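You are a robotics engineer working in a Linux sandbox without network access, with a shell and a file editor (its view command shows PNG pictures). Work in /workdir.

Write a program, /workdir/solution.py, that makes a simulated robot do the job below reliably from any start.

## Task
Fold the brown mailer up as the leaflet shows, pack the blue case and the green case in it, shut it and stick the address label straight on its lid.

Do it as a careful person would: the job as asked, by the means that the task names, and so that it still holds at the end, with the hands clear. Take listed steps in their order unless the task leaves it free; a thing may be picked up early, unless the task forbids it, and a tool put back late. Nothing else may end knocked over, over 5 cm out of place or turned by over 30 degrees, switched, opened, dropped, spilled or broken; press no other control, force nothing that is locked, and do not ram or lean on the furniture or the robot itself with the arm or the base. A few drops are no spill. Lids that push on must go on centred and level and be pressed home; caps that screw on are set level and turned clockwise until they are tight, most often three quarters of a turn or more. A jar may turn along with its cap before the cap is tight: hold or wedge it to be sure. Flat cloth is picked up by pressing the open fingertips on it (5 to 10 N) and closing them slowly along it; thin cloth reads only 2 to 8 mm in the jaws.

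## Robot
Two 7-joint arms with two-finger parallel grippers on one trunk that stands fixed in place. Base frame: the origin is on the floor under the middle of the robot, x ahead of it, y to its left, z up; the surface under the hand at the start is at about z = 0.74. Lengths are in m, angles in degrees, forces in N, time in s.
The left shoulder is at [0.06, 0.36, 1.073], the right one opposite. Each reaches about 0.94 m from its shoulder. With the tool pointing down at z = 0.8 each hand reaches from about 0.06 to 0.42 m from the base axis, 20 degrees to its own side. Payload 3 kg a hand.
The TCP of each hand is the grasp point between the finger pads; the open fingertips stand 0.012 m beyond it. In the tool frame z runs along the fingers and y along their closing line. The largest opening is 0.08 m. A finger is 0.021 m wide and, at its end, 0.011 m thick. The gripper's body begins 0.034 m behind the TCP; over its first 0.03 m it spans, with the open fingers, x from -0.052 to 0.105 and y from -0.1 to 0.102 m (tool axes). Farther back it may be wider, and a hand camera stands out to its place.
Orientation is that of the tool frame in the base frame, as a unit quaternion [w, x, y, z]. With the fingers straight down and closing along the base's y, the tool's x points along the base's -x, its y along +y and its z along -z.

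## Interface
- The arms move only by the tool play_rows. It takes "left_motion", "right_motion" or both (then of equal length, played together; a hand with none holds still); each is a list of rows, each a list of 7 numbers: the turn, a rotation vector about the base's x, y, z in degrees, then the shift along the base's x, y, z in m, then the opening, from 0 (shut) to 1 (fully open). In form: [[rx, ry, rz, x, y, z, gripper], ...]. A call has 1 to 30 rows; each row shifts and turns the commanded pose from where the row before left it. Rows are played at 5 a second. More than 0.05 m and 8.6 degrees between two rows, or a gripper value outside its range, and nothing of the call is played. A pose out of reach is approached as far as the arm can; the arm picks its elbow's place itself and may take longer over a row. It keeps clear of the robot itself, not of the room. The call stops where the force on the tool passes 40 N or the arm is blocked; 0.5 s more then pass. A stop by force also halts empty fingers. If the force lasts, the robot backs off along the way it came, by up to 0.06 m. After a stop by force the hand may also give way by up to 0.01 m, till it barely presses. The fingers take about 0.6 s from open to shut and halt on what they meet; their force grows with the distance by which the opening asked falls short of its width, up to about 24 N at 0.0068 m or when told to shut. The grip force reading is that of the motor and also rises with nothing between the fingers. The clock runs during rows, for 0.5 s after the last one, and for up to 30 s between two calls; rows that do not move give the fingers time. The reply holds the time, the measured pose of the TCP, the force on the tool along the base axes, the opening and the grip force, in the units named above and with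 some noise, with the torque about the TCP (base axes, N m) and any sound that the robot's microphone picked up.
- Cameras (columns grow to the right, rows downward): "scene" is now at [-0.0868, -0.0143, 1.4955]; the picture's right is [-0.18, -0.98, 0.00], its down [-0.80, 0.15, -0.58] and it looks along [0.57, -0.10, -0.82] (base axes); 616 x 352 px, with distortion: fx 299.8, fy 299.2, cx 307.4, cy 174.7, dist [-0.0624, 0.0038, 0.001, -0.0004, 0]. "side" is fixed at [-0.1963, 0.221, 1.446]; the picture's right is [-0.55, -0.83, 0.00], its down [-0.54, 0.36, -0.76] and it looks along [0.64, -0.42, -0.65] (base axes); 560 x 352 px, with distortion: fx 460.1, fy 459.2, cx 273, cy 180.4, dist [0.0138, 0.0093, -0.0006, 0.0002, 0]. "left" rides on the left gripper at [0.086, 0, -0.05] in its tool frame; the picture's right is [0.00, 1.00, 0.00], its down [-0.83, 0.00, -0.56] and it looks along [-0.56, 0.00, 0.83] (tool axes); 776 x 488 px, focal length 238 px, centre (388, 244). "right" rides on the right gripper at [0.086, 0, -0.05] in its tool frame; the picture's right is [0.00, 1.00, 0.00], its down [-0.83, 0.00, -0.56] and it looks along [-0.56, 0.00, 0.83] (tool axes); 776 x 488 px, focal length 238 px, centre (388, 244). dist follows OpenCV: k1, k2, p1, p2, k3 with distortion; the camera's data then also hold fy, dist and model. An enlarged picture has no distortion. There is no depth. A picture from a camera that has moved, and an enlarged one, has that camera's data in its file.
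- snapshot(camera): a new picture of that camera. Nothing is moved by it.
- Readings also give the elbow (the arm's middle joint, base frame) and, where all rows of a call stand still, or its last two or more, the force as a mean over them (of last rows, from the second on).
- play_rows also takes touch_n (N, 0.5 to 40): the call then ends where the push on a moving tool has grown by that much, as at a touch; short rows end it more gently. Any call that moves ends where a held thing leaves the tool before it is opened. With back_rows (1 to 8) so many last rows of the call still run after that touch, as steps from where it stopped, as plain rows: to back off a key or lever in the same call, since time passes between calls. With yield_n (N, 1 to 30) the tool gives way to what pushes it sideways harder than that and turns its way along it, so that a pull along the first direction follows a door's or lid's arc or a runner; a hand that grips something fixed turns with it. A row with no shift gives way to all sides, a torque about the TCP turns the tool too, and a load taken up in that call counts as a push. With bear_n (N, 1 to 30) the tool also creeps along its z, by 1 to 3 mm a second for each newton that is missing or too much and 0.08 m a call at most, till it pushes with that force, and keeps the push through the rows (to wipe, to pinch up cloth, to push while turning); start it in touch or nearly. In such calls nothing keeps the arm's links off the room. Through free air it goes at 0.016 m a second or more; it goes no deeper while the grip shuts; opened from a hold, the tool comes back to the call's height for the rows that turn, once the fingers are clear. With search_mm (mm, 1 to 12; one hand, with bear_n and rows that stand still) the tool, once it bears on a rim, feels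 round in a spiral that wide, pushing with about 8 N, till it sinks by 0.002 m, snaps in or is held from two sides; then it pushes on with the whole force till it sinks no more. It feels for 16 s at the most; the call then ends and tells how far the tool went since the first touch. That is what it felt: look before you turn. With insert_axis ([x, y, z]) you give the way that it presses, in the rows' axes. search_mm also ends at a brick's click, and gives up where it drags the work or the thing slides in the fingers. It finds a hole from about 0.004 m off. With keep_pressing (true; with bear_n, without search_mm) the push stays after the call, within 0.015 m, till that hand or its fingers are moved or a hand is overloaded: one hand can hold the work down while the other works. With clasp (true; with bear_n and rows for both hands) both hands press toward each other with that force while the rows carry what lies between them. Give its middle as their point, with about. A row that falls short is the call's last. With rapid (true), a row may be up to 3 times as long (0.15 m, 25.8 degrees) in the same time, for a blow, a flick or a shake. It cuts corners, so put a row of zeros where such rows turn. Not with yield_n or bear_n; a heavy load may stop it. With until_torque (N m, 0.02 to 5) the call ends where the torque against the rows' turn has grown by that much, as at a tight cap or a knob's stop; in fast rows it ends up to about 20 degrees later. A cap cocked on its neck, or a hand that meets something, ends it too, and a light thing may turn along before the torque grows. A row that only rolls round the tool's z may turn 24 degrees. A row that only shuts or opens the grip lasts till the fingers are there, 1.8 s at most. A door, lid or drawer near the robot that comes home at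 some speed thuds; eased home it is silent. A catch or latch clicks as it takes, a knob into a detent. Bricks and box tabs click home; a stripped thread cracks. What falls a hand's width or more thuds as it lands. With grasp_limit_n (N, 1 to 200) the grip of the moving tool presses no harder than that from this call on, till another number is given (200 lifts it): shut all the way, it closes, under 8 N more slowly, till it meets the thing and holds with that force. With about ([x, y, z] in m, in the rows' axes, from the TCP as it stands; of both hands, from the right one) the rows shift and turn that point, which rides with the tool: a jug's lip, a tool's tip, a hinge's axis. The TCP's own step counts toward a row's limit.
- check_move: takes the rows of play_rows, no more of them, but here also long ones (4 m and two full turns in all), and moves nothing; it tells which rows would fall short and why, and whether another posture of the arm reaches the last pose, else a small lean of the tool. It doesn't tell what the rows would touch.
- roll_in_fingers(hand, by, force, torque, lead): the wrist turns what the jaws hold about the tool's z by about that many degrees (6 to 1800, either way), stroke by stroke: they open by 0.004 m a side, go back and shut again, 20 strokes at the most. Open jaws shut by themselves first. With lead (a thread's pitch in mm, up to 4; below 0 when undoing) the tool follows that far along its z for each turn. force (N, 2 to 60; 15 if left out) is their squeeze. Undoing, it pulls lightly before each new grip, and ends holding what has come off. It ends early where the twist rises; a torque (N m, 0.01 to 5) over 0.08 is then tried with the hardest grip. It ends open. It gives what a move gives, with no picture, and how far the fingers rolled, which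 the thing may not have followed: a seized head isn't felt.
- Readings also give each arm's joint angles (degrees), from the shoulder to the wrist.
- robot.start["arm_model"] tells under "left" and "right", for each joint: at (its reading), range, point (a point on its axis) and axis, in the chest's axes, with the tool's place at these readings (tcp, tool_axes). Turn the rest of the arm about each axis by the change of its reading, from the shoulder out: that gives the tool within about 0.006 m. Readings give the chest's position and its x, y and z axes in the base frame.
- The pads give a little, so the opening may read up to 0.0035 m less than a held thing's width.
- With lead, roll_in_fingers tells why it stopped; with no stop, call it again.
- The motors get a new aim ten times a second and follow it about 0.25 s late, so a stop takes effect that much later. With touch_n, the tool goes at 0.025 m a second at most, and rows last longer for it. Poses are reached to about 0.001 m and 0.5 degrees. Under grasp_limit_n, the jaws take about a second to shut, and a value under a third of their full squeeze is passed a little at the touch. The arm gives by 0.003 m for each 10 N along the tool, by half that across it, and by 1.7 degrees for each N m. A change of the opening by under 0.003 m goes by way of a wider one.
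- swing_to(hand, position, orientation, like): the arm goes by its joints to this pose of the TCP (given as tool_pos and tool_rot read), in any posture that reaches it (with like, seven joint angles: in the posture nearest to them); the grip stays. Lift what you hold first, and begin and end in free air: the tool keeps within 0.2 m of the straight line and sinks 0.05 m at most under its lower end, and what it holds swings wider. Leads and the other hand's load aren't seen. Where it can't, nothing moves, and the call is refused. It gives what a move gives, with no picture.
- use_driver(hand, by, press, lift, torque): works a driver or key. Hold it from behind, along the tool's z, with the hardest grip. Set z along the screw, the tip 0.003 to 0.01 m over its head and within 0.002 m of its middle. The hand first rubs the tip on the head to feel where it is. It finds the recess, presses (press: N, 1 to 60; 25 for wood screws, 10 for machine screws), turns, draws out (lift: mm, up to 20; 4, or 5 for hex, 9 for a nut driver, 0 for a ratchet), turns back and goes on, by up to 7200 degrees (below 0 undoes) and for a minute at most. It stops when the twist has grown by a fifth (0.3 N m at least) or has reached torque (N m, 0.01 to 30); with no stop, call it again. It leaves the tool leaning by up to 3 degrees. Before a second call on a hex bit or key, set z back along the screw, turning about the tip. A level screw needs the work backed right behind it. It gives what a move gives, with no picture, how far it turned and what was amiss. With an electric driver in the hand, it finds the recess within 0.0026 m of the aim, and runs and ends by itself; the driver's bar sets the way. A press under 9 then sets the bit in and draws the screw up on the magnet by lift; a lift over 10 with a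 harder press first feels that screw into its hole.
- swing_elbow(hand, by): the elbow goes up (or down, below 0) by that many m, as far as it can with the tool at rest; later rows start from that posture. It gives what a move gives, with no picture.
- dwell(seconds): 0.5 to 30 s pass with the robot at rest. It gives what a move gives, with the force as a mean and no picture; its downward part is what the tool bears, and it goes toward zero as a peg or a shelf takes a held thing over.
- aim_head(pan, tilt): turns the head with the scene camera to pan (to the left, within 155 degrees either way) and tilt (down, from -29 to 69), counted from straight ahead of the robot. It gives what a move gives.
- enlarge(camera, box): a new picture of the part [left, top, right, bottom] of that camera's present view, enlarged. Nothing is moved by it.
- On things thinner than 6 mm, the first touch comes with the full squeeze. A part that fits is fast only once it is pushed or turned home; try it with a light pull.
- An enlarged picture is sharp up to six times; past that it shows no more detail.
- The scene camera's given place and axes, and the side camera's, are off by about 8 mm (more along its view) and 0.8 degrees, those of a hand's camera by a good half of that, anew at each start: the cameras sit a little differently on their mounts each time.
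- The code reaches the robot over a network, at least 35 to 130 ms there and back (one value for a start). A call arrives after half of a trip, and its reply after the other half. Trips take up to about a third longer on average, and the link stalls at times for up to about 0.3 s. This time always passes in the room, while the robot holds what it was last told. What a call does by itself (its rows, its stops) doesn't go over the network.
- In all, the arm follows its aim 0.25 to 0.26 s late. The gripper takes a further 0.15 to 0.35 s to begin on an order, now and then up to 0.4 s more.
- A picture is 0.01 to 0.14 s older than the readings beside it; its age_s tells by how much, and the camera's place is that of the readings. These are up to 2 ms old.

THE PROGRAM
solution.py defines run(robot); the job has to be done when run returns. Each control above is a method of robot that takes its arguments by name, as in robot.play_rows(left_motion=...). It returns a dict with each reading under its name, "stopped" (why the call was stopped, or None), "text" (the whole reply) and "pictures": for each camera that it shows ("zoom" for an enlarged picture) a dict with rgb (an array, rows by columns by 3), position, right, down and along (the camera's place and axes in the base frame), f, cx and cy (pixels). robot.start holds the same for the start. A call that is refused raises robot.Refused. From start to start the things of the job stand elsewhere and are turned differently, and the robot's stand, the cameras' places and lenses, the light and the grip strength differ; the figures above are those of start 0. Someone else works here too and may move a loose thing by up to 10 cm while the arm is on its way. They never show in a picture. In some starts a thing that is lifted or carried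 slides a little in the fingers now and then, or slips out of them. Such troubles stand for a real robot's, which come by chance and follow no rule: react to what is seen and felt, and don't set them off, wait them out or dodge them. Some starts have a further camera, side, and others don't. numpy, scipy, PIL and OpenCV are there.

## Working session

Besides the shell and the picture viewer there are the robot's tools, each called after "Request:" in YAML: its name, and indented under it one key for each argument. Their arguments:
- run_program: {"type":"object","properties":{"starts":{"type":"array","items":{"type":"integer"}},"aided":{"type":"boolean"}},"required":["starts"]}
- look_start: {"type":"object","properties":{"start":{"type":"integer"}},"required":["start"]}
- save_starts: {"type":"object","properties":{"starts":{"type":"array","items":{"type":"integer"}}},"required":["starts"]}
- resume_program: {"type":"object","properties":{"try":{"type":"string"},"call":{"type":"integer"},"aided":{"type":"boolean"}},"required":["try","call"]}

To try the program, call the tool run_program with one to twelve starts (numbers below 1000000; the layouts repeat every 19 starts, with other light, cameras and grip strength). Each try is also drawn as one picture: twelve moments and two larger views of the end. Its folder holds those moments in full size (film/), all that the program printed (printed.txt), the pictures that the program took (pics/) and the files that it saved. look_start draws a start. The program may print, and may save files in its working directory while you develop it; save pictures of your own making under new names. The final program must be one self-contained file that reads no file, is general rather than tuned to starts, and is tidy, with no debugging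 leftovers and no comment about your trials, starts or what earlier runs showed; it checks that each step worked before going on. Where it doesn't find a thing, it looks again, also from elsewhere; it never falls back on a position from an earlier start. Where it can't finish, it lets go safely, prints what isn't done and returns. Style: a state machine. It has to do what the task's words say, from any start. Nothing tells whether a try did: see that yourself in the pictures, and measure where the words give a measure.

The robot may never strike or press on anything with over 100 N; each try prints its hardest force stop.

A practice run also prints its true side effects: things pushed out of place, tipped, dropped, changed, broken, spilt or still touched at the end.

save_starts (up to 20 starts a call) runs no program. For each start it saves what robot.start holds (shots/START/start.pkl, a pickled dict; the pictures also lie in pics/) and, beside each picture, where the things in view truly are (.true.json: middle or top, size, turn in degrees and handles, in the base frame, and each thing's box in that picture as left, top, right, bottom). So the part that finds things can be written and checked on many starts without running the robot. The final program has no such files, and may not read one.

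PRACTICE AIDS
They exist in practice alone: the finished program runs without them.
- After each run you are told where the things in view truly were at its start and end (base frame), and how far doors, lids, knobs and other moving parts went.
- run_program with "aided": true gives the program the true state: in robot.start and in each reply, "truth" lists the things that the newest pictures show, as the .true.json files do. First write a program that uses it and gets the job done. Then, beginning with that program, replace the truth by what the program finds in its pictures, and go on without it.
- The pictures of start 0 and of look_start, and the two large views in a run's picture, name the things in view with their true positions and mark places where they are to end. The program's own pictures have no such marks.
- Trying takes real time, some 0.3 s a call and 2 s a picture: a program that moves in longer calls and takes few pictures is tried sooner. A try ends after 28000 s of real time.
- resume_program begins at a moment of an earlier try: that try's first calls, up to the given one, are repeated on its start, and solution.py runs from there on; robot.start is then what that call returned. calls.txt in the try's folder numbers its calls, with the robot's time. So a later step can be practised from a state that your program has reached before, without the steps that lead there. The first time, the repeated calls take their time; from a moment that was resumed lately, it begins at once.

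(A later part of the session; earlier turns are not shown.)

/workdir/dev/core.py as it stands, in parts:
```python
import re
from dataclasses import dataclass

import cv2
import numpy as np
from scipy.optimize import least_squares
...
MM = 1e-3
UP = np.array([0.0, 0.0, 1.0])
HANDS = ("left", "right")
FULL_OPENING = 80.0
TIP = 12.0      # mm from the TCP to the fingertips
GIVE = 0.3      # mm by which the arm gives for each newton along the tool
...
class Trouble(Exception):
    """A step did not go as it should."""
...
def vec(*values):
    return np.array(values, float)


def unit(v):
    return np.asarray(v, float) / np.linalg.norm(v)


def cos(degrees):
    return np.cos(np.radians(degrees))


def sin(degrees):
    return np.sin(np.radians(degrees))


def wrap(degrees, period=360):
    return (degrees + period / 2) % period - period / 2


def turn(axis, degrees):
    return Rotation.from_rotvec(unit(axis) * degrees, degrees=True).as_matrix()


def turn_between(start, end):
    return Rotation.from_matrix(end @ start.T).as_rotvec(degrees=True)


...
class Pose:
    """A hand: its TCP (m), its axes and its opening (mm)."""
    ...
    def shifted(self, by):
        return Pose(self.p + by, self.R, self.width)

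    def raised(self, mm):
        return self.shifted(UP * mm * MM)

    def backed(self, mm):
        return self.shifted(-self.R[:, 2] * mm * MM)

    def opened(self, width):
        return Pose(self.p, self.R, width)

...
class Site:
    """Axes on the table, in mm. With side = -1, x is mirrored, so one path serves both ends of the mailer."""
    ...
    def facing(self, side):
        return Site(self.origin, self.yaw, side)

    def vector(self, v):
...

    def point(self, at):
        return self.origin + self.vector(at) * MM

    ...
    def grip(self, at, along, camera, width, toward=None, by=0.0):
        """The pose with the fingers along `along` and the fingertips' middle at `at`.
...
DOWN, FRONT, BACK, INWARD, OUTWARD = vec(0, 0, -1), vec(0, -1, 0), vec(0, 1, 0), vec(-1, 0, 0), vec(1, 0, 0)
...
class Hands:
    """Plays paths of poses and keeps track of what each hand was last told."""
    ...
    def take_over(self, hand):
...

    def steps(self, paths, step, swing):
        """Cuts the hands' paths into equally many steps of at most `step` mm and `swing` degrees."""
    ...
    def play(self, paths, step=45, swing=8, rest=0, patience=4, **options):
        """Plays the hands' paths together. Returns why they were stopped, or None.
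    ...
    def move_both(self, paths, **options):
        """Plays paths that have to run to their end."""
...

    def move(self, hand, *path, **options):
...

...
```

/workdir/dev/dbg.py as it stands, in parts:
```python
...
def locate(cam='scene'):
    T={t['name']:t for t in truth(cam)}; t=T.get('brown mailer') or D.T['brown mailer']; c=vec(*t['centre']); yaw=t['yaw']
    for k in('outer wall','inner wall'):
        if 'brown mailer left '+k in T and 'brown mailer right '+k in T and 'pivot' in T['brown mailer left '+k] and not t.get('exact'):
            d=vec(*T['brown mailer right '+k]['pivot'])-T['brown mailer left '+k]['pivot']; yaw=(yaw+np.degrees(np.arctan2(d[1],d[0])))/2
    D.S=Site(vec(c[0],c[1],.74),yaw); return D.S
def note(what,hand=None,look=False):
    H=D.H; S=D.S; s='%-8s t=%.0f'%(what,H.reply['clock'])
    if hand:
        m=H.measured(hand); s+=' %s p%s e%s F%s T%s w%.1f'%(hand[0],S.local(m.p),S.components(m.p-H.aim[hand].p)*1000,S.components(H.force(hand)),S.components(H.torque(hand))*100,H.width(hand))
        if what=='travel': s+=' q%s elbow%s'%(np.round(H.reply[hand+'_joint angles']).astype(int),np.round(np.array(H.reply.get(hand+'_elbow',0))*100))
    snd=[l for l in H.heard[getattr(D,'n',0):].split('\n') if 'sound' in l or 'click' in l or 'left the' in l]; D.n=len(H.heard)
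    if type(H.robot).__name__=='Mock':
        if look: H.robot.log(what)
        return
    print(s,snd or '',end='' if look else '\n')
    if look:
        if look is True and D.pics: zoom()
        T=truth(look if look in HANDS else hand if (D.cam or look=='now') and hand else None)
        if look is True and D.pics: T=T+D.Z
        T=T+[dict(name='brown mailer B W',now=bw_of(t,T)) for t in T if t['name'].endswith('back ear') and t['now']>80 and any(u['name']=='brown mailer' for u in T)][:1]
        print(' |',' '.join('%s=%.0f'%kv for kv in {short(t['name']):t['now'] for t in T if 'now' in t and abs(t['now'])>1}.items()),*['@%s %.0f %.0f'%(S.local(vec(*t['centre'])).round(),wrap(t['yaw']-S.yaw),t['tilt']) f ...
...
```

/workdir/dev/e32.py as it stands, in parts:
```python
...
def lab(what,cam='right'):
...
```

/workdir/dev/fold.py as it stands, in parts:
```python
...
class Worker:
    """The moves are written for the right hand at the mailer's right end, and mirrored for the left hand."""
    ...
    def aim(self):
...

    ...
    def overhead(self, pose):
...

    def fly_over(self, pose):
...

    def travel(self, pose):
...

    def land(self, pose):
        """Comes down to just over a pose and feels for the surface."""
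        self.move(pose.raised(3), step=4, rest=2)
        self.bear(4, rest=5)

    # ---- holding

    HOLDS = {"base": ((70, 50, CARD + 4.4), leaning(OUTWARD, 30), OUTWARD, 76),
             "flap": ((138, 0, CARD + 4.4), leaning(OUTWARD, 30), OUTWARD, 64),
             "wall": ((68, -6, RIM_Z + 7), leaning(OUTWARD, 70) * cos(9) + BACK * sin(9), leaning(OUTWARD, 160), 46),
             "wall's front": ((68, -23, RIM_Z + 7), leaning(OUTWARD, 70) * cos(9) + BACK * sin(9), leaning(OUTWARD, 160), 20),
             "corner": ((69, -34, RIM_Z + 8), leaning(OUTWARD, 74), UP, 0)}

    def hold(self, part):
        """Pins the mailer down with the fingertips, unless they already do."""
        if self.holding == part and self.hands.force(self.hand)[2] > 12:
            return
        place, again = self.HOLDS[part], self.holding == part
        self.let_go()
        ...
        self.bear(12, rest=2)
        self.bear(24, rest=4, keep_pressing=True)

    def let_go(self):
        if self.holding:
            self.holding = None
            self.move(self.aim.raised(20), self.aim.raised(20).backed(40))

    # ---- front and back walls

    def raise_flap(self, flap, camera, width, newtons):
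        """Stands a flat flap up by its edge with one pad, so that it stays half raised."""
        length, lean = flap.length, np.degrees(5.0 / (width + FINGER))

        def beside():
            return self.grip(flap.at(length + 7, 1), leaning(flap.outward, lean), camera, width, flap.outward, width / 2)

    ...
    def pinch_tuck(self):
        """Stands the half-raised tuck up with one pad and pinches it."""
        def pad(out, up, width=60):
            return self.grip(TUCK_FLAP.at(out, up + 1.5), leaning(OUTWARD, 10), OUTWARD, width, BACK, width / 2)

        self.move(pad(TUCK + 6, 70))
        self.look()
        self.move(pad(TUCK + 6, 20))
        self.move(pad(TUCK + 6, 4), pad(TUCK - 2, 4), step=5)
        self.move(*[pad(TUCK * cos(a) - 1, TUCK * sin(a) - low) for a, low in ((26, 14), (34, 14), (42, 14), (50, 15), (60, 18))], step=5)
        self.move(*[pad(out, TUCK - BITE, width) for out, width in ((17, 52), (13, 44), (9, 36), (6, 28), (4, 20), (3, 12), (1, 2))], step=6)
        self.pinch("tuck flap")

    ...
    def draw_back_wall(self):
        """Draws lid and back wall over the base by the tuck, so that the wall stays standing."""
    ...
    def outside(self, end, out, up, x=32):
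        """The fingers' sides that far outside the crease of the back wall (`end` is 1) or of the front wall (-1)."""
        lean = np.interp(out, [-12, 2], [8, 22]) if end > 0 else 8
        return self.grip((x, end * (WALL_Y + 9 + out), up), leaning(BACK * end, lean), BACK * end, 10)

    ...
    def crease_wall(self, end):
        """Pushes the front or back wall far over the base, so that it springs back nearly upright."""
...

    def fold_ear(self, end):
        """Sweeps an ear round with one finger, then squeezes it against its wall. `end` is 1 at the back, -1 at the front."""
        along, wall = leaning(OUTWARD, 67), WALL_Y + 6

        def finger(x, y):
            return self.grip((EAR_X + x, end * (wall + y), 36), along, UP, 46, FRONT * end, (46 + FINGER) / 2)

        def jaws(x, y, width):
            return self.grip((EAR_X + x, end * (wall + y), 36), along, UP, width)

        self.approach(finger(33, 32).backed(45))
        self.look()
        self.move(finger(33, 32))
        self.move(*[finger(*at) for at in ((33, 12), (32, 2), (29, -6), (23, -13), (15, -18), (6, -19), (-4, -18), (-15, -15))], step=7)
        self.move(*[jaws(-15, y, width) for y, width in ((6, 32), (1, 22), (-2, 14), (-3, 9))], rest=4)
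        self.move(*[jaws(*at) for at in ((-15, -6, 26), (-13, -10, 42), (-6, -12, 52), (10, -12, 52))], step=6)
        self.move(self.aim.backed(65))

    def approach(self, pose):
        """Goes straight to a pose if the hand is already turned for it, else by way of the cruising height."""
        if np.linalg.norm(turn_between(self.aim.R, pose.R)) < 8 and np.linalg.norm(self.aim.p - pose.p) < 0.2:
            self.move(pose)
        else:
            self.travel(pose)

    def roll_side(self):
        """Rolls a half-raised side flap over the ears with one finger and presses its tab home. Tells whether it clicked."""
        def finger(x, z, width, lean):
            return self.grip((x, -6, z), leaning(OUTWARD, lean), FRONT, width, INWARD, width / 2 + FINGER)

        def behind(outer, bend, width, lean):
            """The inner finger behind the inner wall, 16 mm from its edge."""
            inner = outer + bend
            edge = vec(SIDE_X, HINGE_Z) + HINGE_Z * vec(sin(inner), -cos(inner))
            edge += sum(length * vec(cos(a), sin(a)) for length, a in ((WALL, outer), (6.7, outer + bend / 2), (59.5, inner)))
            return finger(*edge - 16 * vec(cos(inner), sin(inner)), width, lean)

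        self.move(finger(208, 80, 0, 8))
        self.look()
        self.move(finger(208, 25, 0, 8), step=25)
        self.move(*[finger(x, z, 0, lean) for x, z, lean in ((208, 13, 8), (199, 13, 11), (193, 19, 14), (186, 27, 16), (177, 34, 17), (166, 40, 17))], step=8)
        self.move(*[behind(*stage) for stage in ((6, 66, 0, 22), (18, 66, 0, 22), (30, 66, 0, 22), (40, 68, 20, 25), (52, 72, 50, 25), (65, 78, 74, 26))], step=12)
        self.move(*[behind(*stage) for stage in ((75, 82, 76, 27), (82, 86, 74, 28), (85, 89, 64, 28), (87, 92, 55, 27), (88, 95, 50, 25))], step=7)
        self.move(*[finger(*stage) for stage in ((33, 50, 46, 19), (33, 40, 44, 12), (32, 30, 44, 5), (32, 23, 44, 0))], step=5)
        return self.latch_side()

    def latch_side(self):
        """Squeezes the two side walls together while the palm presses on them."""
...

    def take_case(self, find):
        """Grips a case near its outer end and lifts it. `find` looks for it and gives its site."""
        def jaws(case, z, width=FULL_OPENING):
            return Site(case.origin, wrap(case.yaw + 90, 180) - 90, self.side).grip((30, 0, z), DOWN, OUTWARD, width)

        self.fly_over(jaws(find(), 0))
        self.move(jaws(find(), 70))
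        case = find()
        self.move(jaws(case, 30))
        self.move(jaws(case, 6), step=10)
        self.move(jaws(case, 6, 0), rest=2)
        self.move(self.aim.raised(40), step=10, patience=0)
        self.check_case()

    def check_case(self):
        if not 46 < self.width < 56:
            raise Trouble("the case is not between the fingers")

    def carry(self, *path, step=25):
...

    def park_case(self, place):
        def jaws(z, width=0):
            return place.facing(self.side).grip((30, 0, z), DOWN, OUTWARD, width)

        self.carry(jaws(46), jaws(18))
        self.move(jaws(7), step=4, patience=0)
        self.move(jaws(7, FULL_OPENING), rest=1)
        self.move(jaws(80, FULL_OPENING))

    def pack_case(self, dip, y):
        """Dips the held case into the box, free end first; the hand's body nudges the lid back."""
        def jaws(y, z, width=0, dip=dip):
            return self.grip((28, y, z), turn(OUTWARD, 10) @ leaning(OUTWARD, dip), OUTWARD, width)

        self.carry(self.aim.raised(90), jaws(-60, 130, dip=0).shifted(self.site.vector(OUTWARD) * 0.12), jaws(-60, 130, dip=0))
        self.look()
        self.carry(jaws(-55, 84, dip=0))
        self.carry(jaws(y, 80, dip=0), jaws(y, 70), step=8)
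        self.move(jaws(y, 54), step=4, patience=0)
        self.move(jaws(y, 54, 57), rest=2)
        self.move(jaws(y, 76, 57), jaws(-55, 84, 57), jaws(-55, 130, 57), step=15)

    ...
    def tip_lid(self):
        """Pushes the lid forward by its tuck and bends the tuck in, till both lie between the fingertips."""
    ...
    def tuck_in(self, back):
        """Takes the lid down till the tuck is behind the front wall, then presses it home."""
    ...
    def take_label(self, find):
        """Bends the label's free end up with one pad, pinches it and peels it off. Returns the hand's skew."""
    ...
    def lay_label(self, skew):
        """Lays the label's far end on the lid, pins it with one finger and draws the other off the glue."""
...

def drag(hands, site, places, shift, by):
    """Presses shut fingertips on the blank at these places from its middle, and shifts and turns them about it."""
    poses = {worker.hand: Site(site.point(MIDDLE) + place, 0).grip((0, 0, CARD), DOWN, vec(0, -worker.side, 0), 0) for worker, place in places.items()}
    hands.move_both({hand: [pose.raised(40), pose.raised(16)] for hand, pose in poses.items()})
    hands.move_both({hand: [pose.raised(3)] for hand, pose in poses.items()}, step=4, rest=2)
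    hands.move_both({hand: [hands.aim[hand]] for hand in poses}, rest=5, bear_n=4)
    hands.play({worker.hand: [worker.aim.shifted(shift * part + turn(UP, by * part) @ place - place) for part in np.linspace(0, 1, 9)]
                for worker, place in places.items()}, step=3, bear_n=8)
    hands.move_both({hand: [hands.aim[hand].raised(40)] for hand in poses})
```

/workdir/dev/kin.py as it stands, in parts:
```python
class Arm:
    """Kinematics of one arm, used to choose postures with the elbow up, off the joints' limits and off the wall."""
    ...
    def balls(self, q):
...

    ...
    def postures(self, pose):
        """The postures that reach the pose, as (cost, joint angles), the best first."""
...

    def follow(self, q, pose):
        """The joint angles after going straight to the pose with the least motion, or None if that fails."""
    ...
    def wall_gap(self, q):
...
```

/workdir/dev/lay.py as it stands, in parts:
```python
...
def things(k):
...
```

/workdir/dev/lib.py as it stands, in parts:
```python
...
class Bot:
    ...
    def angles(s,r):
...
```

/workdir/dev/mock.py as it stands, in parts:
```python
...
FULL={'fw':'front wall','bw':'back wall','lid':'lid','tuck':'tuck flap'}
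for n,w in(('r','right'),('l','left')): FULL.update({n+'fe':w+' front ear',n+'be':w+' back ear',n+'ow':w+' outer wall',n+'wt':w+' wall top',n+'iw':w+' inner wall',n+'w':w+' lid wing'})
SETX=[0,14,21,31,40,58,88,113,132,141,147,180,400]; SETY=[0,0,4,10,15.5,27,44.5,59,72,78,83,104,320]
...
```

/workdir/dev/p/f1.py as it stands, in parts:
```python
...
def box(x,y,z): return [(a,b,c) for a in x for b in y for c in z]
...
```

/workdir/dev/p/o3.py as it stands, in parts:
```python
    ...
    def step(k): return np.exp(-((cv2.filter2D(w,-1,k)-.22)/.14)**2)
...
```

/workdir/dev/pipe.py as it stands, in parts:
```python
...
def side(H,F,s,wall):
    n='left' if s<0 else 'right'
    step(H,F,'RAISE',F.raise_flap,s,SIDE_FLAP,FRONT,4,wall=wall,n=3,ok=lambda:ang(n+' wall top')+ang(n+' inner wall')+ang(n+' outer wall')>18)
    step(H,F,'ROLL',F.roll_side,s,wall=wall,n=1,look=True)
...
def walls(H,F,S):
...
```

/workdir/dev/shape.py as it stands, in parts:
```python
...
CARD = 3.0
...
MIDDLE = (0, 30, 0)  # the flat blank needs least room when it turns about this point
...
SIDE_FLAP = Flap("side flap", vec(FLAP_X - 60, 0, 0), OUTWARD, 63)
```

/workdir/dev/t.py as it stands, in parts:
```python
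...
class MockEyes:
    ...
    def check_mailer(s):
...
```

View /tmp/m.png

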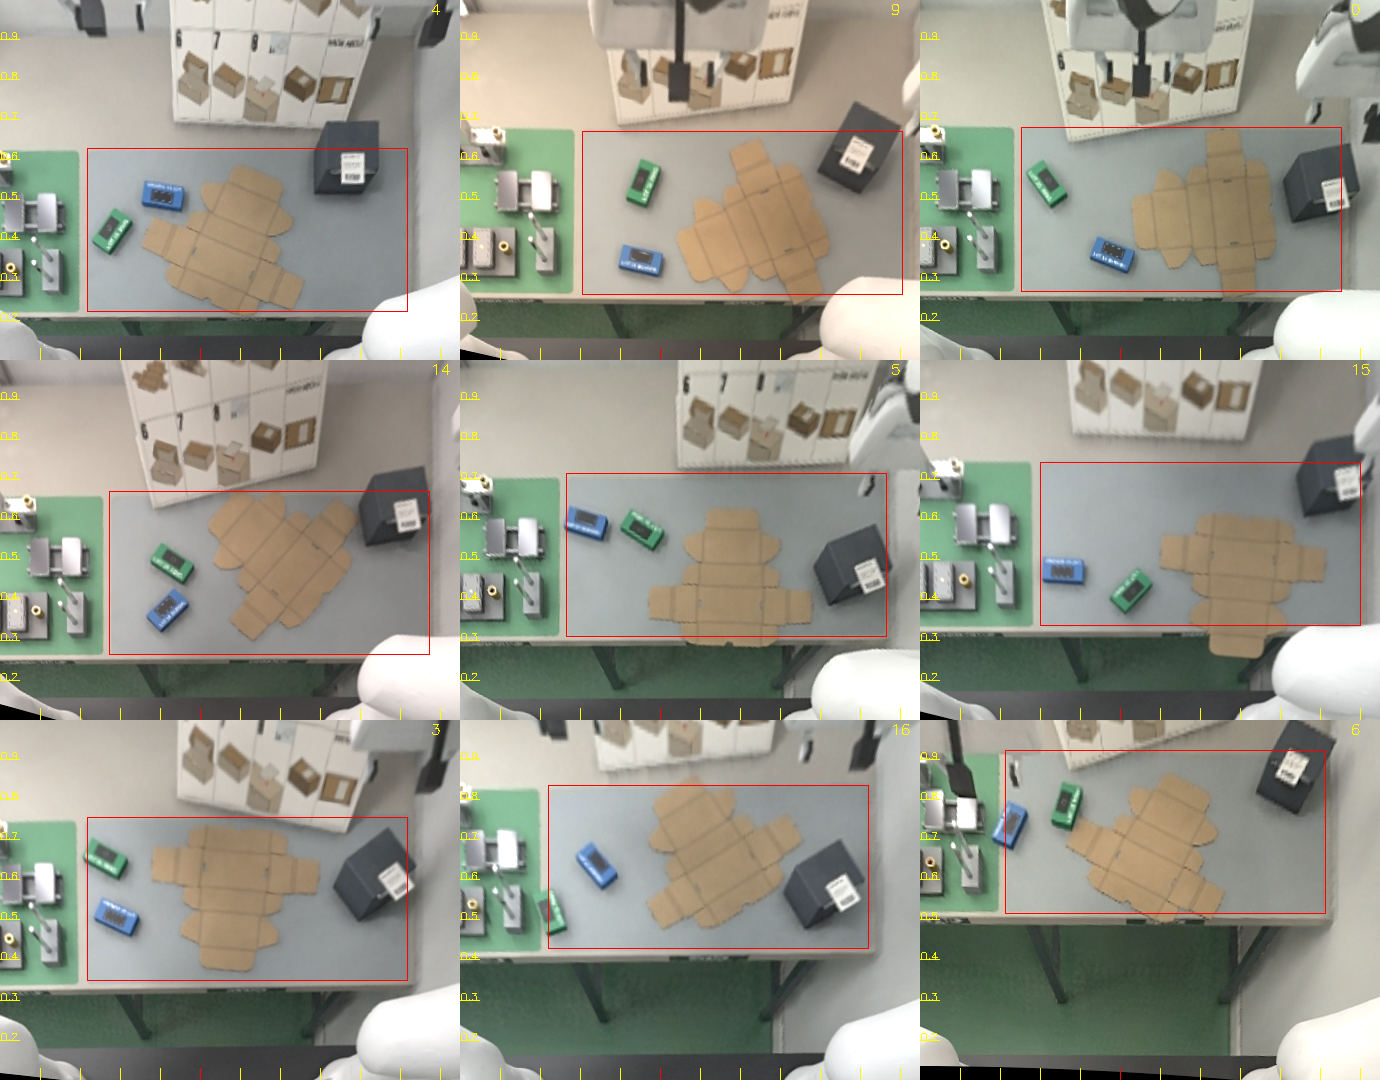

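```bash
cd /workdir/dev; cat > p/k3.py <<'EOF'
import pickle,sys,numpy as np,ast,multiprocessing as mp
for f in('core.py','kin.py','shape.py'): exec(open('/workdir/dev/'+f).read())
OPS=pickle.load(open('/tmp/ops.pkl','rb'))
MODEL=ast.literal_eval(open('/workdir/runs/002_start4/printed.txt').read().split('\n')[1])
rep={'chest position':[0,0,1.0723],'chest axes':np.eye(3).tolist()}
def scan(job):
    sx,sy,yaw=job; A={h:Arm(h,MODEL[h],rep) for h in HANDS}; A['right'].wall=sy-.45; q={}; out=''
    S=Site(vec(sx,sy,.74),yaw)
    for n,(o,y0),rec in OPS:
        if n in('pack','square b','square f'): continue
        Rz=turn(UP,yaw-y0); T=lambda p:Pose(S.origin+Rz@(p[0]-o),Rz@p[1],p[2])
        q4=0; lim=99; col=999; wall=999; bad=0
        for k,(h,w,p,t) in enumerate(rec):
            a=A[h]
            if w=='swing':
                ps=a.postures(T(t))
                if not ps: bad+=1; continue
                q[h]=ps[0][1]; continue
            if h not in q or w in('fly_over','let_go') or p[0][2]>.97: continue
            r=a.follow(q[h],T(p))
            if r is None: bad+=1; continue
            q[h]=r; d=np.degrees(r); q4=max(q4,d[3]); lim=min(lim,np.degrees(np.minimum(r-a.low,a.high-r))[[0,1,2,4,5,6]].min())
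            B=a.balls(r); m=a.links>=5; col=min(col,((np.linalg.norm(B[m,:2]-a.points[0][:2],axis=1)-a.radii[m])*1000-70).min()); wall=min(wall,a.wall_gap(r))
        if bad or q4>158 or lim<10 or col<40 or wall<10: out+=' | %s %s:%s%s%s%s%s'%(rec[-1][0][0],n,' X%d'%bad*(bad>0),' q4=%.0f'%q4*int(q4>158),' lim%.0f'%lim*int(lim<10),' col%.0f'%col*int(col<40),' wall%.0f'%wall*int(wall<10))
    return '%s%s'%(job,out)
with mp.Pool(2) as p:
    for s in p.imap(scan,eval(sys.argv[1])): print(s,flush=True)
EOF
time python p/k3.py "[(x,-.06,-90) for x in (.34,.37,.40,.43,.46,.5,.54,.58,.62)]+[(.37,.0,-90),(.37,-.12,-90),(.37,-.06,-80),(.37,-.06,-100),(.58,-.06,-105)]"
```

```text
(0.34, -0.06, -90) | r raise front: q4=169 | r draw: q4=170 | r crease f: q4=167 | r ear f: q4=173 col10 wall8 | r ear b: wall8 | r hold flap: q4=165 | l ear b: X4 lim3 | l raise: q4=161 | l roll: q4=167 | l hold wall: q4=162 | r raise: X1 q4=170 | r roll: X1 q4=167 | r hold wall: q4=169 | l hold front: q4=163 | r wing: q4=160 | l hold corner: q4=160 | r crease tuck: q4=166 col18 | r tip: q4=161 | r tuck in: q4=163
(0.37, -0.06, -90) | r raise front: q4=164 | r draw: q4=168 | r crease f: q4=165 lim3 | r ear f: q4=169 col36 wall8 | r ear b: wall8 | r hold flap: q4=161 | l ear f: q4=164 | l raise: q4=158 | l roll: q4=163 | r raise: q4=167 | r roll: q4=170 | r hold wall: q4=165 | l hold front: q4=159 | r crease tuck: q4=160 col15 | r tuck in: q4=159
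(0.4, -0.06, -90) | r raise front: q4=160 | r draw: q4=167 | r crease f: q4=163 lim3 | r ear f: q4=165 wall8 | r ear b: wall8 | l ear f: q4=161 | l roll: q4=160 | r raise: q4=162 | r roll: q4=165 | r hold wall: q4=160 | r crease tuck: col29
(0.43, -0.06, -90) | r draw: q4=163 | r crease f: q4=159 lim4 | r ear f: q4=161 wall8 | r ear b: wall8 | r roll: q4=160
(0.46, -0.06, -90) | r draw: q4=159 | r crease f: lim10 | r ear f: wall8 | r ear b: wall8
(0.5, -0.06, -90) | r ear f: wall8 | r ear b: wall8 | r roll: wall8
(0.54, -0.06, -90) | r ear f: wall8 | r ear b: wall8 | r roll: wall8 | r tuck in: X1 lim4
(0.58, -0.06, -90) | r raise tuck: X27 lim9 | r draw: X37 | r ear f: wall8 | r ear b: wall8 | r roll: wall9 | r tuck in: lim3
(0.62, -0.06, -90) | r raise tuck: X31 | r draw: X7 | r crease b: X3 | r ear f: wall8 | r ear b: wall9 | r tip: X1 | r tuck in: lim5
(0.37, 0.0, -90) | r raise front: q4=158 | r draw: q4=160 | r crease f: q4=158 | r ear f: q4=169 wall8 | r ear b: wall8 | l ear f: lim8 col-2 | l ear b: X6 lim3 | l raise: q4=163 | l roll: q4=168 | l hold wall: q4=162 | r raise: q4=162 | r roll: q4=167 | r hold wall: q4=163 | l hold front: q4=163 | l hold corner: q4=160 | r crease tuck: lim3 | r tuck in: lim8
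(0.37, -0.12, -90) | r raise front: X1 q4=168 col38 | r draw: q4=171 | r crease f: X1 q4=170 | r ear f: q4=167 col18 wall8 | r ear b: wall8 | r hold flap: q4=163 | l ear b: X10 lim4 | l roll: q4=159 | r raise: q4=169 | r roll: q4=171 | r hold wall: q4=164 | r crease tuck: X4 q4=170 lim5 col13 | r tip: q4=163 | r tuck in: q4=166
(0.37, -0.06, -80) | r raise front: q4=163 | r draw: q4=167 | r crease f: X4 q4=165 lim8 | r ear f: q4=161 wall-4 | l ear f: q4=160 col27 | l ear b: lim8 | l raise: q4=161 | l roll: q4=169 | l hold wall: q4=161 | r raise: q4=162 | r roll: q4=163 | l hold front: q4=161 | l hold corner: q4=161 | r crease tuck: col14 | r tuck in: q4=159
(0.37, -0.06, -100) | r raise front: q4=164 | r draw: q4=168 | r crease f: q4=164 | r ear f: X2 q4=170 lim3 col-59 wall-240 | r ear b: q4=161 lim5 wall-240 | r hold flap: q4=164 | l ear f: q4=160 | r raise: X1 q4=170 | r roll: X1 q4=165 | r hold wall: X1 q4=167 | r wing: q4=164 wall1 | r crease tuck: q4=161 col29 | r tuck in: q4=159
(0.58, -0.06, -105) | r ear b: wall-6 | r roll: wall-7 | r wing: wall-2
real	0m34.790s
user	1m6.570s
sys	0m0.325s
```

```bash
cd /workdir/dev; cat > p/f3.py <<'EOF'
import pickle,sys,numpy as np
sys.path.insert(0,'/workdir/dev')
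from lay import things
exec(open('p/f1.py').read().split('import cv2')[0])
M=pickle.load(open('p/mats.pkl','rb'))
print([t for t in things(2) if 'pin' in t['name'] or 'feeder' in t['name']][:2])
print(sorted({(t['name'],round(t['c'][1],2),round(t['c'][2]+t['size'][2]/2-.74,3)) for t in things(2) if t['c'][1]>.29 and 'size' in t and len(t['size'])==3 and t['c'][1]<.5}))
def dense(w):
    P=[(a*t,b*y,z) for t,y,z in((14,98,-34),(20,102,-40),(23,102,-60),(27,100,-85),(27,80,-110)) for a in(1,-1) for b in np.linspace(-1,1,9)]
    P+=box((-52,),(-13,13),(-46,-65,-83))+box((80,110),(-13,13),(-50,-84))
    P+=[(45*cos(a),45*sin(a),z) for a in range(0,360,30) for z in np.arange(-110,-270,-25)]
    P+=[(a*9,b*(w/2+t),z) for a in(1,-1) for b in(1,-1) for t,z in((11,12),(25,-23))]
    return np.array(P,float)/1000
Q={}
for n,(o,yaw),rec in OPS[5:]:
    if n in('pack',): continue
    Rz=turn(UP,-yaw)
    for h,w,(p,R,wd),t in rec:
        if p[2]<.9: Q.setdefault(n,[]).append((p+dense(wd)@R.T-o)@Rz.T)
Q={n:np.vstack(v) for n,v in Q.items()}; Q={n:v[v[:,2]<.14] for n,v in Q.items()}; Q={n:v for n,v in Q.items() if len(v)}
for k in range(19):
    T=things(k); lab=[t for t in T if t['name']=='address label'][0]; f,r=M[k]
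    fc=vec(*lab['c'][:2],.74)+turn(UP,lab['yaw'])@vec(0,.05,0); sx=max(.45,np.clip(.5,f+.04,f+.06)); s='%2d sx %.2f feeder dx %4.0f dy %3.0f'%(k,sx,(fc[0]-sx)*1000,(fc[1]-r)*1000)
    for d in(.45,.47,.49,.51,.53,.55):
        S=Site(vec(sx,r+d,.74),-90); a=[];b=[]
        for n,v in Q.items():
            W=S.origin+v@turn(UP,S.yaw).T; L=(W-fc)@turn(UP,lab['yaw'])
            a.append((np.linalg.norm(np.maximum(0,np.c_[abs(L[:,0])-.06,abs(L[:,1])-.06,L[:,2]-.075]),axis=1).min()*1000,n))
            b.append((min(np.linalg.norm(np.maximum(0,np.c_[np.linalg.norm(W[:,:2]-(f+px,r+.875),axis=1)-.005,W[:,2]-.84]),axis=1).min() for px in(.08,.13))*1000,n))
        s+=' |%3.0f %-5s%3.0f'%(min(a)[0],min(a)[1][:5] if min(a)[0]<20 else '',min(b)[0])
    print(s)
EOF
python p/f3.py
```

```text
[{'name': 'guide pin', 'centre': [0.49, 0.365, 0.792], 'size': [0.012, 0.012, 0.094], 'yaw': -90.0, 'tilt': 0, 'foot_top_z': [0.745, 0.839], 'box': [505, 23, 559, 53], 'c': [0.49, 0.365, 0.792]}, {'name': 'guide pin', 'centre': [0.44, 0.365, 0.792], 'size': [0.012, 0.012, 0.094], 'yaw': -90.0, 'tilt': 0, 'foot_top_z': [0.745, 0.839], 'c': [0.44, 0.365, 0.792]}]
[('guide pin', 0.36, 0.099), ('pin block', 0.36, 0.024), ('ribbed rest', 0.41, 0.016), ('small black plate', 0.38, 0.024)]
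 0 sx 0.45 feeder dx   55 dy  75 |  0 ear b 19 |  6 ear b 11 | 11 ear b  4 | 17 ear b  5 | 26        1 | 35        0
 1 sx 0.49 feeder dx  232 dy 105 |  1 ear b 27 | 15 ear b 19 | 35        3 | 47        4 | 53        2 | 58        0
 2 sx 0.45 feeder dx  170 dy  76 |  0 ear b 26 | 10 ear b 17 | 15 ear b 10 | 22        2 | 29        0 | 36        0
 3 sx 0.45 feeder dx   88 dy 110 |  0 ear b 27 |  0 ear b 18 |  0 ear b 12 |  4 ear b  6 |  9 ear b  4 | 16 ear b  0
 4 sx 0.45 feeder dx  113 dy 179 |  0 ear b 19 |  0 ear b 10 |  0 ear b  5 |  0 ear b  5 |  0 ear b  5 |  0 ear b  0
 5 sx 0.45 feeder dx   12 dy 106 |  0 ear b 31 |  0 raise 22 |  0 roll   7 |  5 roll   1 | 21        0 | 26        0
 6 sx 0.56 feeder dx  285 dy 100 | 51       23 | 61       15 | 74        1 | 87        1 | 93        0 |100        0
 7 sx 0.45 feeder dx   31 dy 111 |  0 ear b 31 |  0 ear b 23 |  0 ear b  7 |  6 ear b  1 | 13 ear b  1 | 19 ear b  0
 8 sx 0.47 feeder dx  223 dy 136 |  0 ear b 27 |  5 ear b 19 | 14 ear b  3 | 21        4 | 26        2 | 34        0
 9 sx 0.45 feeder dx  143 dy 144 |  0 ear b 18 |  0 ear b  9 |  0 ear b  1 |  0 ear b  1 |  3 ear b  1 |  7 ear b  0
10 sx 0.48 feeder dx  204 dy 132 |  0 ear b 27 |  1 ear b 19 |  3 ear b  3 | 20        4 | 32        2 | 38        0
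11 sx 0.50 feeder dx  108 dy  84 |  0 ear b 24 |  3 ear b 15 |  8 ear b  1 | 16 ear b  3 | 24        0 | 32        0
12 sx 0.47 feeder dx  196 dy  89 |  9 ear b 27 | 16 ear b 19 | 24        3 | 31        4 | 39        2 | 46        0
13 sx 0.52 feeder dx  191 dy  96 |  0 ear b 23 |  4 ear b 15 | 11 ear b  1 | 20 ear b  1 | 28        0 | 35        0
14 sx 0.45 feeder dx  150 dy 117 |  0 ear b 18 |  0 ear b  9 |  4 ear b  1 |  7 ear b  1 | 15 ear b  1 | 24        0
15 sx 0.45 feeder dx  202 dy  85 |  7 ear b 26 | 13 ear b 17 | 21       10 | 30        2 | 36        0 | 44        0
16 sx 0.49 feeder dx   51 dy 146 |  0 ear b 27 |  0 ear b 19 |  0 ear b  3 |  0 ear b  4 |  0 ear b  2 |  6 ear b  0
17 sx 0.50 feeder dx   65 dy 109 |  0 ear b 27 |  0 ear b 19 |  0 roll   3 |  6 ear b  4 | 14 ear b  2 | 23        0
18 sx 0.46 feeder dx  207 dy 121 |  0 ear b 27 |  9 ear b 19 | 15 ear b  3 | 23        4 | 31        2 | 38        0
```

```bash
cd /workdir/dev
python - <<'EOF'
import re
s=open('fold.py').read()
s=s.replace('''    def land(self, pose):''','''    def approach(self, pose):
        """Goes straight to a pose if the hand is already turned for it, else by way of the cruising height."""
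        if np.linalg.norm(turn_between(self.aim.R, pose.R)) < 8 and np.linalg.norm(self.aim.p - pose.p) < 0.2:
            self.move(pose)
        else:
            self.travel(pose)

    def rest(self):
        """Waits beside the work, with the camera looking at it."""
        self.let_go()
        pose = Site(vec(0.43, -0.34 * self.side, TABLE), -90, self.side).grip((0, 0, 270), DOWN, vec(1, -1, 0), FULL_OPENING)
        if np.linalg.norm(self.aim.p - pose.p) > 0.01 or np.linalg.norm(turn_between(self.aim.R, pose.R)) > 3:
            self.fly_over(pose)

    def draw_off(self):
        """Loosens the fingers and takes them out of whatever they were doing."""
        self.hands.take_over(self.hand)
        self.holding = None
        loose = self.aim.opened(min(FULL_OPENING, self.width + 8))
        for pose in (loose, loose.backed(50), loose.backed(50).raised(30)):
            self.hands.play({self.hand: [pose]}, step=12, rest=1)

    def land(self, pose):''',1)
i=s.index('    def approach(self, pose):',s.index('def fold_ear')); j=s.index('    def roll_side')
s=s[:i]+s[j:]
i=s.index('    def take_case'); j=s.index('    def check_case')
s=s[:i]+'''    def take_case(self, find, offset):
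        """Grips a case that far from its middle and lifts it. `find` looks for it and gives its site."""
        def jaws(case, z, width=72):
            return case.grip((offset, 0, z), DOWN, OUTWARD, width)

        self.fly_over(jaws(find(), 0))
        self.move(self.overhead(jaws(find(), 0)))
        self.move(jaws(find(), 110))
        case = find()
        self.move(jaws(case, 110), jaws(case, 30))
        self.move(jaws(case, 6), step=10)
        self.move(jaws(case, 6, 0), rest=2)
        self.move(self.aim.raised(40), step=10, patience=0)
        self.check_case()

'''+s[j:]
s=s.replace('''    def park_case(self, place):
        def jaws(z, width=0):
            return place.facing(self.side).grip((30, 0, z), DOWN, OUTWARD, width)

        self.carry(jaws(46), jaws(18))
        self.move(jaws(7), step=4, patience=0)
        self.move(jaws(7, FULL_OPENING), rest=1)
        self.move(jaws(80, FULL_OPENING))
''','''    def park_case(self, place, offset):
        def jaws(z, width=0):
            return place.grip((offset, 0, z), DOWN, OUTWARD, width)

        self.carry(self.aim.raised(20), jaws(66), jaws(18))
        self.move(jaws(7), step=4, patience=0)
        self.move(jaws(7, 72), rest=1)
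        self.move(jaws(110, 72))
''')
s=s.replace("self.site.vector(OUTWARD) * 0.12)","self.site.vector(OUTWARD) * 0.17)")
i=s.index('def drag(')
s=s[:i]+'''def drag(hands, eyes, places, shift, by):
    """Presses shut fingertips on the blank at these places from its middle, and shifts and turns them about it."""
    middle = eyes.site.point(MIDDLE)
    poses = {worker.hand: Site(middle + place, 0).grip((0, 0, CARD), DOWN, vec(0, -worker.side, 0), 0) for worker, place in places.items()}
    for worker in places:
        worker.approach(poses[worker.hand].raised(90))
    eyes.check_mailer()
    if np.linalg.norm(eyes.site.point(MIDDLE) - middle) > 20 * MM:
        return
    hands.move_both({hand: [pose.raised(16)] for hand, pose in poses.items()}, step=25)
    hands.move_both({hand: [pose.raised(3)] for hand, pose in poses.items()}, step=4, rest=2)
    hands.move_both({hand: [hands.aim[hand]] for hand in poses}, rest=5, bear_n=4)
    hands.play({worker.hand: [worker.aim.shifted(shift * part + turn(UP, by * part) @ place - place) for part in np.linspace(0, 1, 9)]
                for worker, place in places.items()}, step=3, bear_n=8)
    hands.move_both({hand: [hands.aim[hand].raised(90)] for hand in poses})
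    eyes.check_mailer()
'''
open('fold.py','w').write(s)
s=open('core.py').read()
s=s.replace("import re\nfrom dataclasses import dataclass\n","import re\nfrom dataclasses import dataclass\nfrom enum import Enum\nfrom functools import partial\n").replace('HANDS = ("left", "right")\n','HANDS = ("left", "right")\nTABLE = 0.74\n')
open('core.py','w').write(s)
EOF
cat > job.py <<'EOF'


# ---------------------------------------------------------------- the job

class Bench:
    """Where there is room for each stage of the work, reckoned from the mat's front right corner (m).

    The leaflet stands behind the mat, a wall and the feeder to its right, and tall fixtures beside its front left corner.
    """

    def __init__(self, front, right, label):
        edge = front - 0.02
        near = max(0.36, np.clip(0.5, edge + 0.06, edge + 0.08))
        easy = max(near, 0.45)
        feeder = label.point((0, 50, 0))[1] + 0.06 * (abs(cos(label.yaw)) + abs(sin(label.yaw)))

        def place(x, from_right, yaw=-90):
            return Site(vec(x, right + from_right, TABLE), yaw)

        self.wall = right - 0.015
        self.turning = place(max(near, edge + 0.105), 0.48)
        self.walls = place(near, 0.48)
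        self.ends = {"right": place(easy, np.clip(feeder - right + 0.335, 0.48, 0.555)), "left": place(easy, 0.47)}
        self.slots = [place(easy + behind, 0.755, 90) for behind in (0.11, 0.2)]
        self.fixtures = np.array([place(front + behind, 0.875).origin for behind in np.linspace(0.07, 0.14, 4)])

    def room(self, pose):
        """The gap between an upright hand and the tall fixtures, in mm."""
        outline = [(0, y, 0) for y in np.linspace(-0.09, 0.09, 7)] + [(x, 0, 0) for x in (-0.03, 0.03, 0.06, 0.09)]
        return np.linalg.norm((pose.p + outline @ pose.R.T)[:, None, :2] - self.fixtures[:, :2], axis=2).min() / MM - 33


class State(Enum):
    SURVEY = "finding the things"
    CLEAR = "clearing the cases off the work place"
    ARRANGE = "turning the blank toward the robot"
    FRONT_FLAP = "raising the front wall"
    TUCK_FLAP = "raising the tuck flap"
    BACK_WALL = "standing the back wall up"
    FRONT_WALL = "standing the front wall up"
    RIGHT_EARS = "folding the right ears in"
    RIGHT_FLAP = "raising the right side"
    RIGHT_WALL = "rolling the right side in"
    LEFT_EARS = "folding the left ears in"
    LEFT_FLAP = "raising the left side"
    LEFT_WALL = "rolling the left side in"
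    PACK = "packing the cases"
    LEFT_WING = "folding the lid's left wing"
    RIGHT_WING = "folding the lid's right wing"
    TUCK = "creasing the tuck"
    SHUT = "shutting the lid"
    LABEL = "sticking the label on"
    PRESS = "pressing the label down"
    DONE = "done"


class Job:
    """Each state does one step and checks it. It returns the state to go to, or None for the next one."""

    ATTEMPTS = 4
    DRAGGED = 0.75  # the share of the fingers' way that a dragged blank follows

    def __init__(self, robot):
        self.robot, self.hands = robot, Hands(robot)
        self.eyes = Eyes(robot, self.hands)
        left, right = self.left, self.right = [Worker(self.hands, self.eyes, hand) for hand in HANDS]
        self.bench = None
        self.packed = []
        self.steps = {
            State.SURVEY: self.survey, State.CLEAR: self.clear, State.ARRANGE: self.arrange,
            State.FRONT_FLAP: self.raise_front, State.TUCK_FLAP: self.raise_tuck,
            State.BACK_WALL: self.stand_back_wall, State.FRONT_WALL: self.stand_front_wall,
            State.RIGHT_EARS: partial(self.fold_ears, right), State.RIGHT_FLAP: partial(self.raise_side, right),
            State.RIGHT_WALL: partial(self.roll_side, right),
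            State.LEFT_EARS: partial(self.fold_ears, left), State.LEFT_FLAP: partial(self.raise_side, left),
            State.LEFT_WALL: partial(self.roll_side, left),
            State.PACK: self.pack, State.LEFT_WING: partial(self.fold_wing, left), State.RIGHT_WING: partial(self.fold_wing, right),
            State.TUCK: self.crease_tuck, State.SHUT: self.shut, State.LABEL: self.stick_label, State.PRESS: self.press_label}

    def run(self):
        order, state, entered = list(State), State.SURVEY, []
        while state is not State.DONE and entered.count(state) < self.ATTEMPTS:
            entered.append(state)
            try:
                state = self.steps[state]() or order[order.index(state) + 1]
            except (Trouble, self.robot.Refused) as trouble:
                print(f"Trouble {state.value}: {trouble}")
                self.recover()
        self.withdraw()
        left_over = [step.value for step in order[order.index(state):-1]]
        print("Not done: " + "; ".join(left_over) if left_over else "The mailer is folded, packed, shut and labelled.")

    def recover(self):
        for worker in (self.left, self.right):
            if not worker.holding:
                worker.draw_off()

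    def withdraw(self):
        for worker in (self.left, self.right):
            try:
                worker.rest()
            except (Trouble, self.robot.Refused):
                worker.draw_off()

    def expect(self, name, least):
        self.eyes.check_mailer()
        if self.eyes.angles[name] < least:
            raise Trouble(f"the {name} stands at only {self.eyes.angles[name]:.0f} degrees")

    def steady(self, worker, left="flap"):
        """Has the other hand hold the mailer for this one: the left hand by that part, the right hand by its wall."""
        worker.let_go()
        if worker is self.right:
            self.left.hold(left)
        else:
            self.right.hold("wall")

    # ---- making room

    def survey(self):
        self.left.rest()
        self.right.rest()
        self.bench = Bench(*self.eyes.survey())
        self.hands.arms["right"].wall = self.bench.wall

    def take_case(self, colour, offset):
        """Takes the case with the hand turned the way that leaves it most room."""
        case, arm = self.eyes.find_case(colour), self.hands.arms["left"]

        def merit(heading):
            pose = Site(case.origin, heading).grip((offset, 0, 6), DOWN, OUTWARD, 0)
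            return min(self.bench.room(pose), 30) - min((cost for cost, _ in arm.postures(pose)), default=np.inf) + sin(heading)

        def find():
            seen = self.eyes.find_case(colour)
            return Site(seen.origin, heading + wrap(seen.yaw - heading, 180))

        heading = max((case.yaw, case.yaw + 180), key=merit)
        self.left.take_case(find, offset)

    def clear(self):
        def distance(colour, slot):
            return np.linalg.norm(self.eyes.cases[colour].origin - slot.origin)

        def waiting():
            return [colour for colour in CASES if min(distance(colour, slot) for slot in self.bench.slots) > 12 * MM]

        def room(move):
            colour, slot = move
            other = self.eyes.cases[CASES[colour == CASES[0]]]
            return min(np.linalg.norm(other.point((x, 0, 0)) - slot.point((y, 0, 0))) for x in (-23, 23) for y in (-23, 0, 23))

        for _ in CASES:
            if waiting():
                colour, slot = max(((colour, slot) for colour in waiting() for slot in self.bench.slots), key=room)
                self.take_case(colour, 36)
                self.left.park_case(slot, 36)
                self.eyes.find_case(colour)
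        if waiting():
            raise Trouble("a case is not where it was put")

    def arrange(self):
        self.left.rest()
        self.eyes.check_mailer()
        for _ in range(10):
            by = wrap(self.bench.walls.yaw - self.eyes.site.yaw)
            shift = (self.bench.turning if abs(by) > 35 else self.bench.walls).point(MIDDLE) - self.eyes.site.point(MIDDLE)
            if np.linalg.norm(shift) < 12 * MM and abs(by) < 4:
                return
            if np.linalg.norm(shift) > 60 * MM:
                self.left.rest()
                drag(self.hands, self.eyes, {self.right: -unit(shift) * 30 * MM}, shift / self.DRAGGED, 0)
            else:
                by = np.clip(by / self.DRAGGED, -80, 80)
                apart = turn(UP, -by / 2) @ vec(0, 0.105, 0)
                drag(self.hands, self.eyes, {self.right: -apart, self.left: apart}, shift / self.DRAGGED, by)
        raise Trouble("the blank does not come to its place")

    def make_room(self, worker):
        """Draws the mailer by its left flap to where this hand has room at its end."""
        for _ in range(3):
            site = self.eyes.site
            shift = self.bench.ends[worker.hand].origin - site.origin
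            if abs(shift[0]) < 20 * MM and -20 * MM < shift[1] * worker.side < 8 * MM:
                return
            self.left.let_go()
            self.right.let_go()
            drag(self.hands, self.eyes, {self.left: site.point((-168, 0, 0)) - site.point(MIDDLE) - shift / 6}, shift / self.DRAGGED, 0)

    # ---- folding

    def raise_front(self):
        self.right.rest()
        self.left.hold("base")
        self.right.raise_flap(FRONT_WALL, OUTWARD, 60, 7)
        self.expect("front wall", 22)

    def raise_tuck(self):
        self.steady(self.right)
        self.right.raise_flap(TUCK_FLAP, OUTWARD, 60, 7)
        self.expect("tuck flap", 16)

    def stand_back_wall(self):
        self.steady(self.right)
        if self.eyes.angles["back wall"] < 50:
            if self.eyes.angles["tuck flap"] < 16:
                return State.TUCK_FLAP
            self.right.draw_back_wall()
            self.expect("back wall", 50)
        self.right.crease_wall(1)
        self.expect("back wall", 72)

    def stand_front_wall(self):
        self.make_room(self.right)
        self.steady(self.right)
        self.right.crease_wall(-1)
        self.expect("front wall", 72)

    def fold_ears(self, worker):
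        self.make_room(worker)
        for end, name in ((-1, "front ear"), (1, "back ear")):
            if self.eyes.angles[f"{worker.hand} {name}"] < 70:
                self.steady(worker)
                worker.fold_ear(end)
                self.expect(f"{worker.hand} {name}", 70)

    def raise_side(self, worker):
        self.steady(worker)
        worker.raise_flap(SIDE_FLAP, FRONT, 44, 4)
        self.eyes.check_mailer()
        if sum(self.eyes.angles[f"{worker.hand} {part}"] for part in ("outer wall", "wall top", "inner wall")) < 18:
            raise Trouble("the side flap did not stay up")

    def roll_side(self, worker):
        self.steady(worker)
        if not (worker.latch_side() if self.eyes.angles[f"{worker.hand} outer wall"] > 75 else worker.roll_side()):
            self.eyes.check_mailer()
            raise Trouble("the tab did not click home")

    # ---- packing, shutting, labelling

    def pack(self):
        for colour in CASES:
            if colour not in self.packed:
                self.steady(self.left)
                self.take_case(colour, 30)
                self.left.pack_case(*((12, 3) if self.packed else (22, 0)))
                self.eyes.check_packed(colour)
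                self.packed.append(colour)

    def fold_wing(self, worker):
        self.steady(worker, "wall's front")
        worker.fold_wing()
        self.expect(f"{worker.hand} lid wing", 88)

    def crease_tuck(self):
        self.steady(self.right, "corner")
        self.right.crease_tuck()
        self.expect("tuck flap", 35)

    def shut(self):
        self.steady(self.right, "corner")
        back = self.right.tip_lid()
        self.left.let_go()
        self.right.tuck_in(back)
        self.expect("lid", 80)

    def stick_label(self):
        self.left.rest()
        self.right.lay_label(self.right.take_label(self.eyes.find_label))

    def press_label(self):
        self.right.press_label(self.eyes.find_stuck_label())


def run(robot):
    Job(robot).run()
EOF
echo 'CASES = ("blue", "green")' >> shape.py
cat ../runs/057_start8/calls.txt | head -12; ls ../runs/057_start8/pics | head -8; python - <<'EOF'
import sys; sys.path.insert(0,'/workdir/dev')
from lay import things
print({round(t['c'][2],4) for k in range(19) for t in things(k) if t['name']=='brown mailer'})
for t in things(0):
    if t['name'] in('case','address label','brown mailer','brown mailer lid','brown mailer left back ear'): print(t)
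EOF
df -h /workdir | tail -1
```

```text
1 0.2 s snapshot
2 2.5 s play_rows
3 5.1 s swing_to
4 7.4 s play_rows
5 7.6 s snapshot
6 7.7 s enlarge
000_left.json
000_left.png
000_right.json
000_right.png
000_scene.json
000_scene.png
000_side.json
000_side.png
{0.742, 0.741}
{'name': 'brown mailer', 'centre': [0.468, -0.281, 0.742], 'size': [0.166, 0.091, 0.003], 'yaw': 6.0, 'tilt': 0, 'foot_top_z': [0.74, 0.743], 'box': [123, 60, 264, 208], 'c': [0.468, -0.281, 0.742]}
{'name': 'case', 'centre': [0.357, 0.013, 0.748], 'size': [0.098, 0.052, 0.016], 'yaw': -111.0, 'tilt': 0, 'foot_top_z': [0.74, 0.756], 'box': [387, 0, 499, 80], 'c': [0.357, 0.013, 0.748]}
{'name': 'case', 'centre': [0.529, 0.172, 0.748], 'size': [0.098, 0.052, 0.016], 'yaw': -144.0, 'tilt': 0, 'foot_top_z': [0.74, 0.756], 'box': [507, 149, 571, 227], 'c': [0.529, 0.172, 0.748]}
{'name': 'address label', 'centre': [0.456, -0.49, 0.815], 'size': [0.05, 0.066, 0.0], 'yaw': -77.0, 'tilt': 0, 'foot_top_z': [0.815, 0.816], 'c': [0.456, -0.49, 0.815]}
{'name': 'brown mailer lid', 'centre': [0.451, -0.135, 0.742], 'moves': 'turns', 'axis': [0.99, 0.11, 0.0], 'pivot': [0.456, -0.178, 0.742], 'now': -0.0, 'shut_open': [90.0, 0.0], 'box': [256, 52, 360, 190], 'c': [0.451, -0.135, 0.742]}
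{'name': 'brown mailer left back ear', 'centre': [0.361, -0.22, 0.742], 'handles': [[0.347, -0.225, 0.742]], 'moves': 'turns', 'axis': [-0.11, 0.99, 0.0], 'pivot': [0.38, -0.215, 0.742], 'now': 0.0, 'shut_open': [90.0, 0.0], 'box': [184, 6, 251, 64], 'c': [0.361, -0.22, 0.742]}
/dev/vda        252G  2.4G   79G   3% /
```

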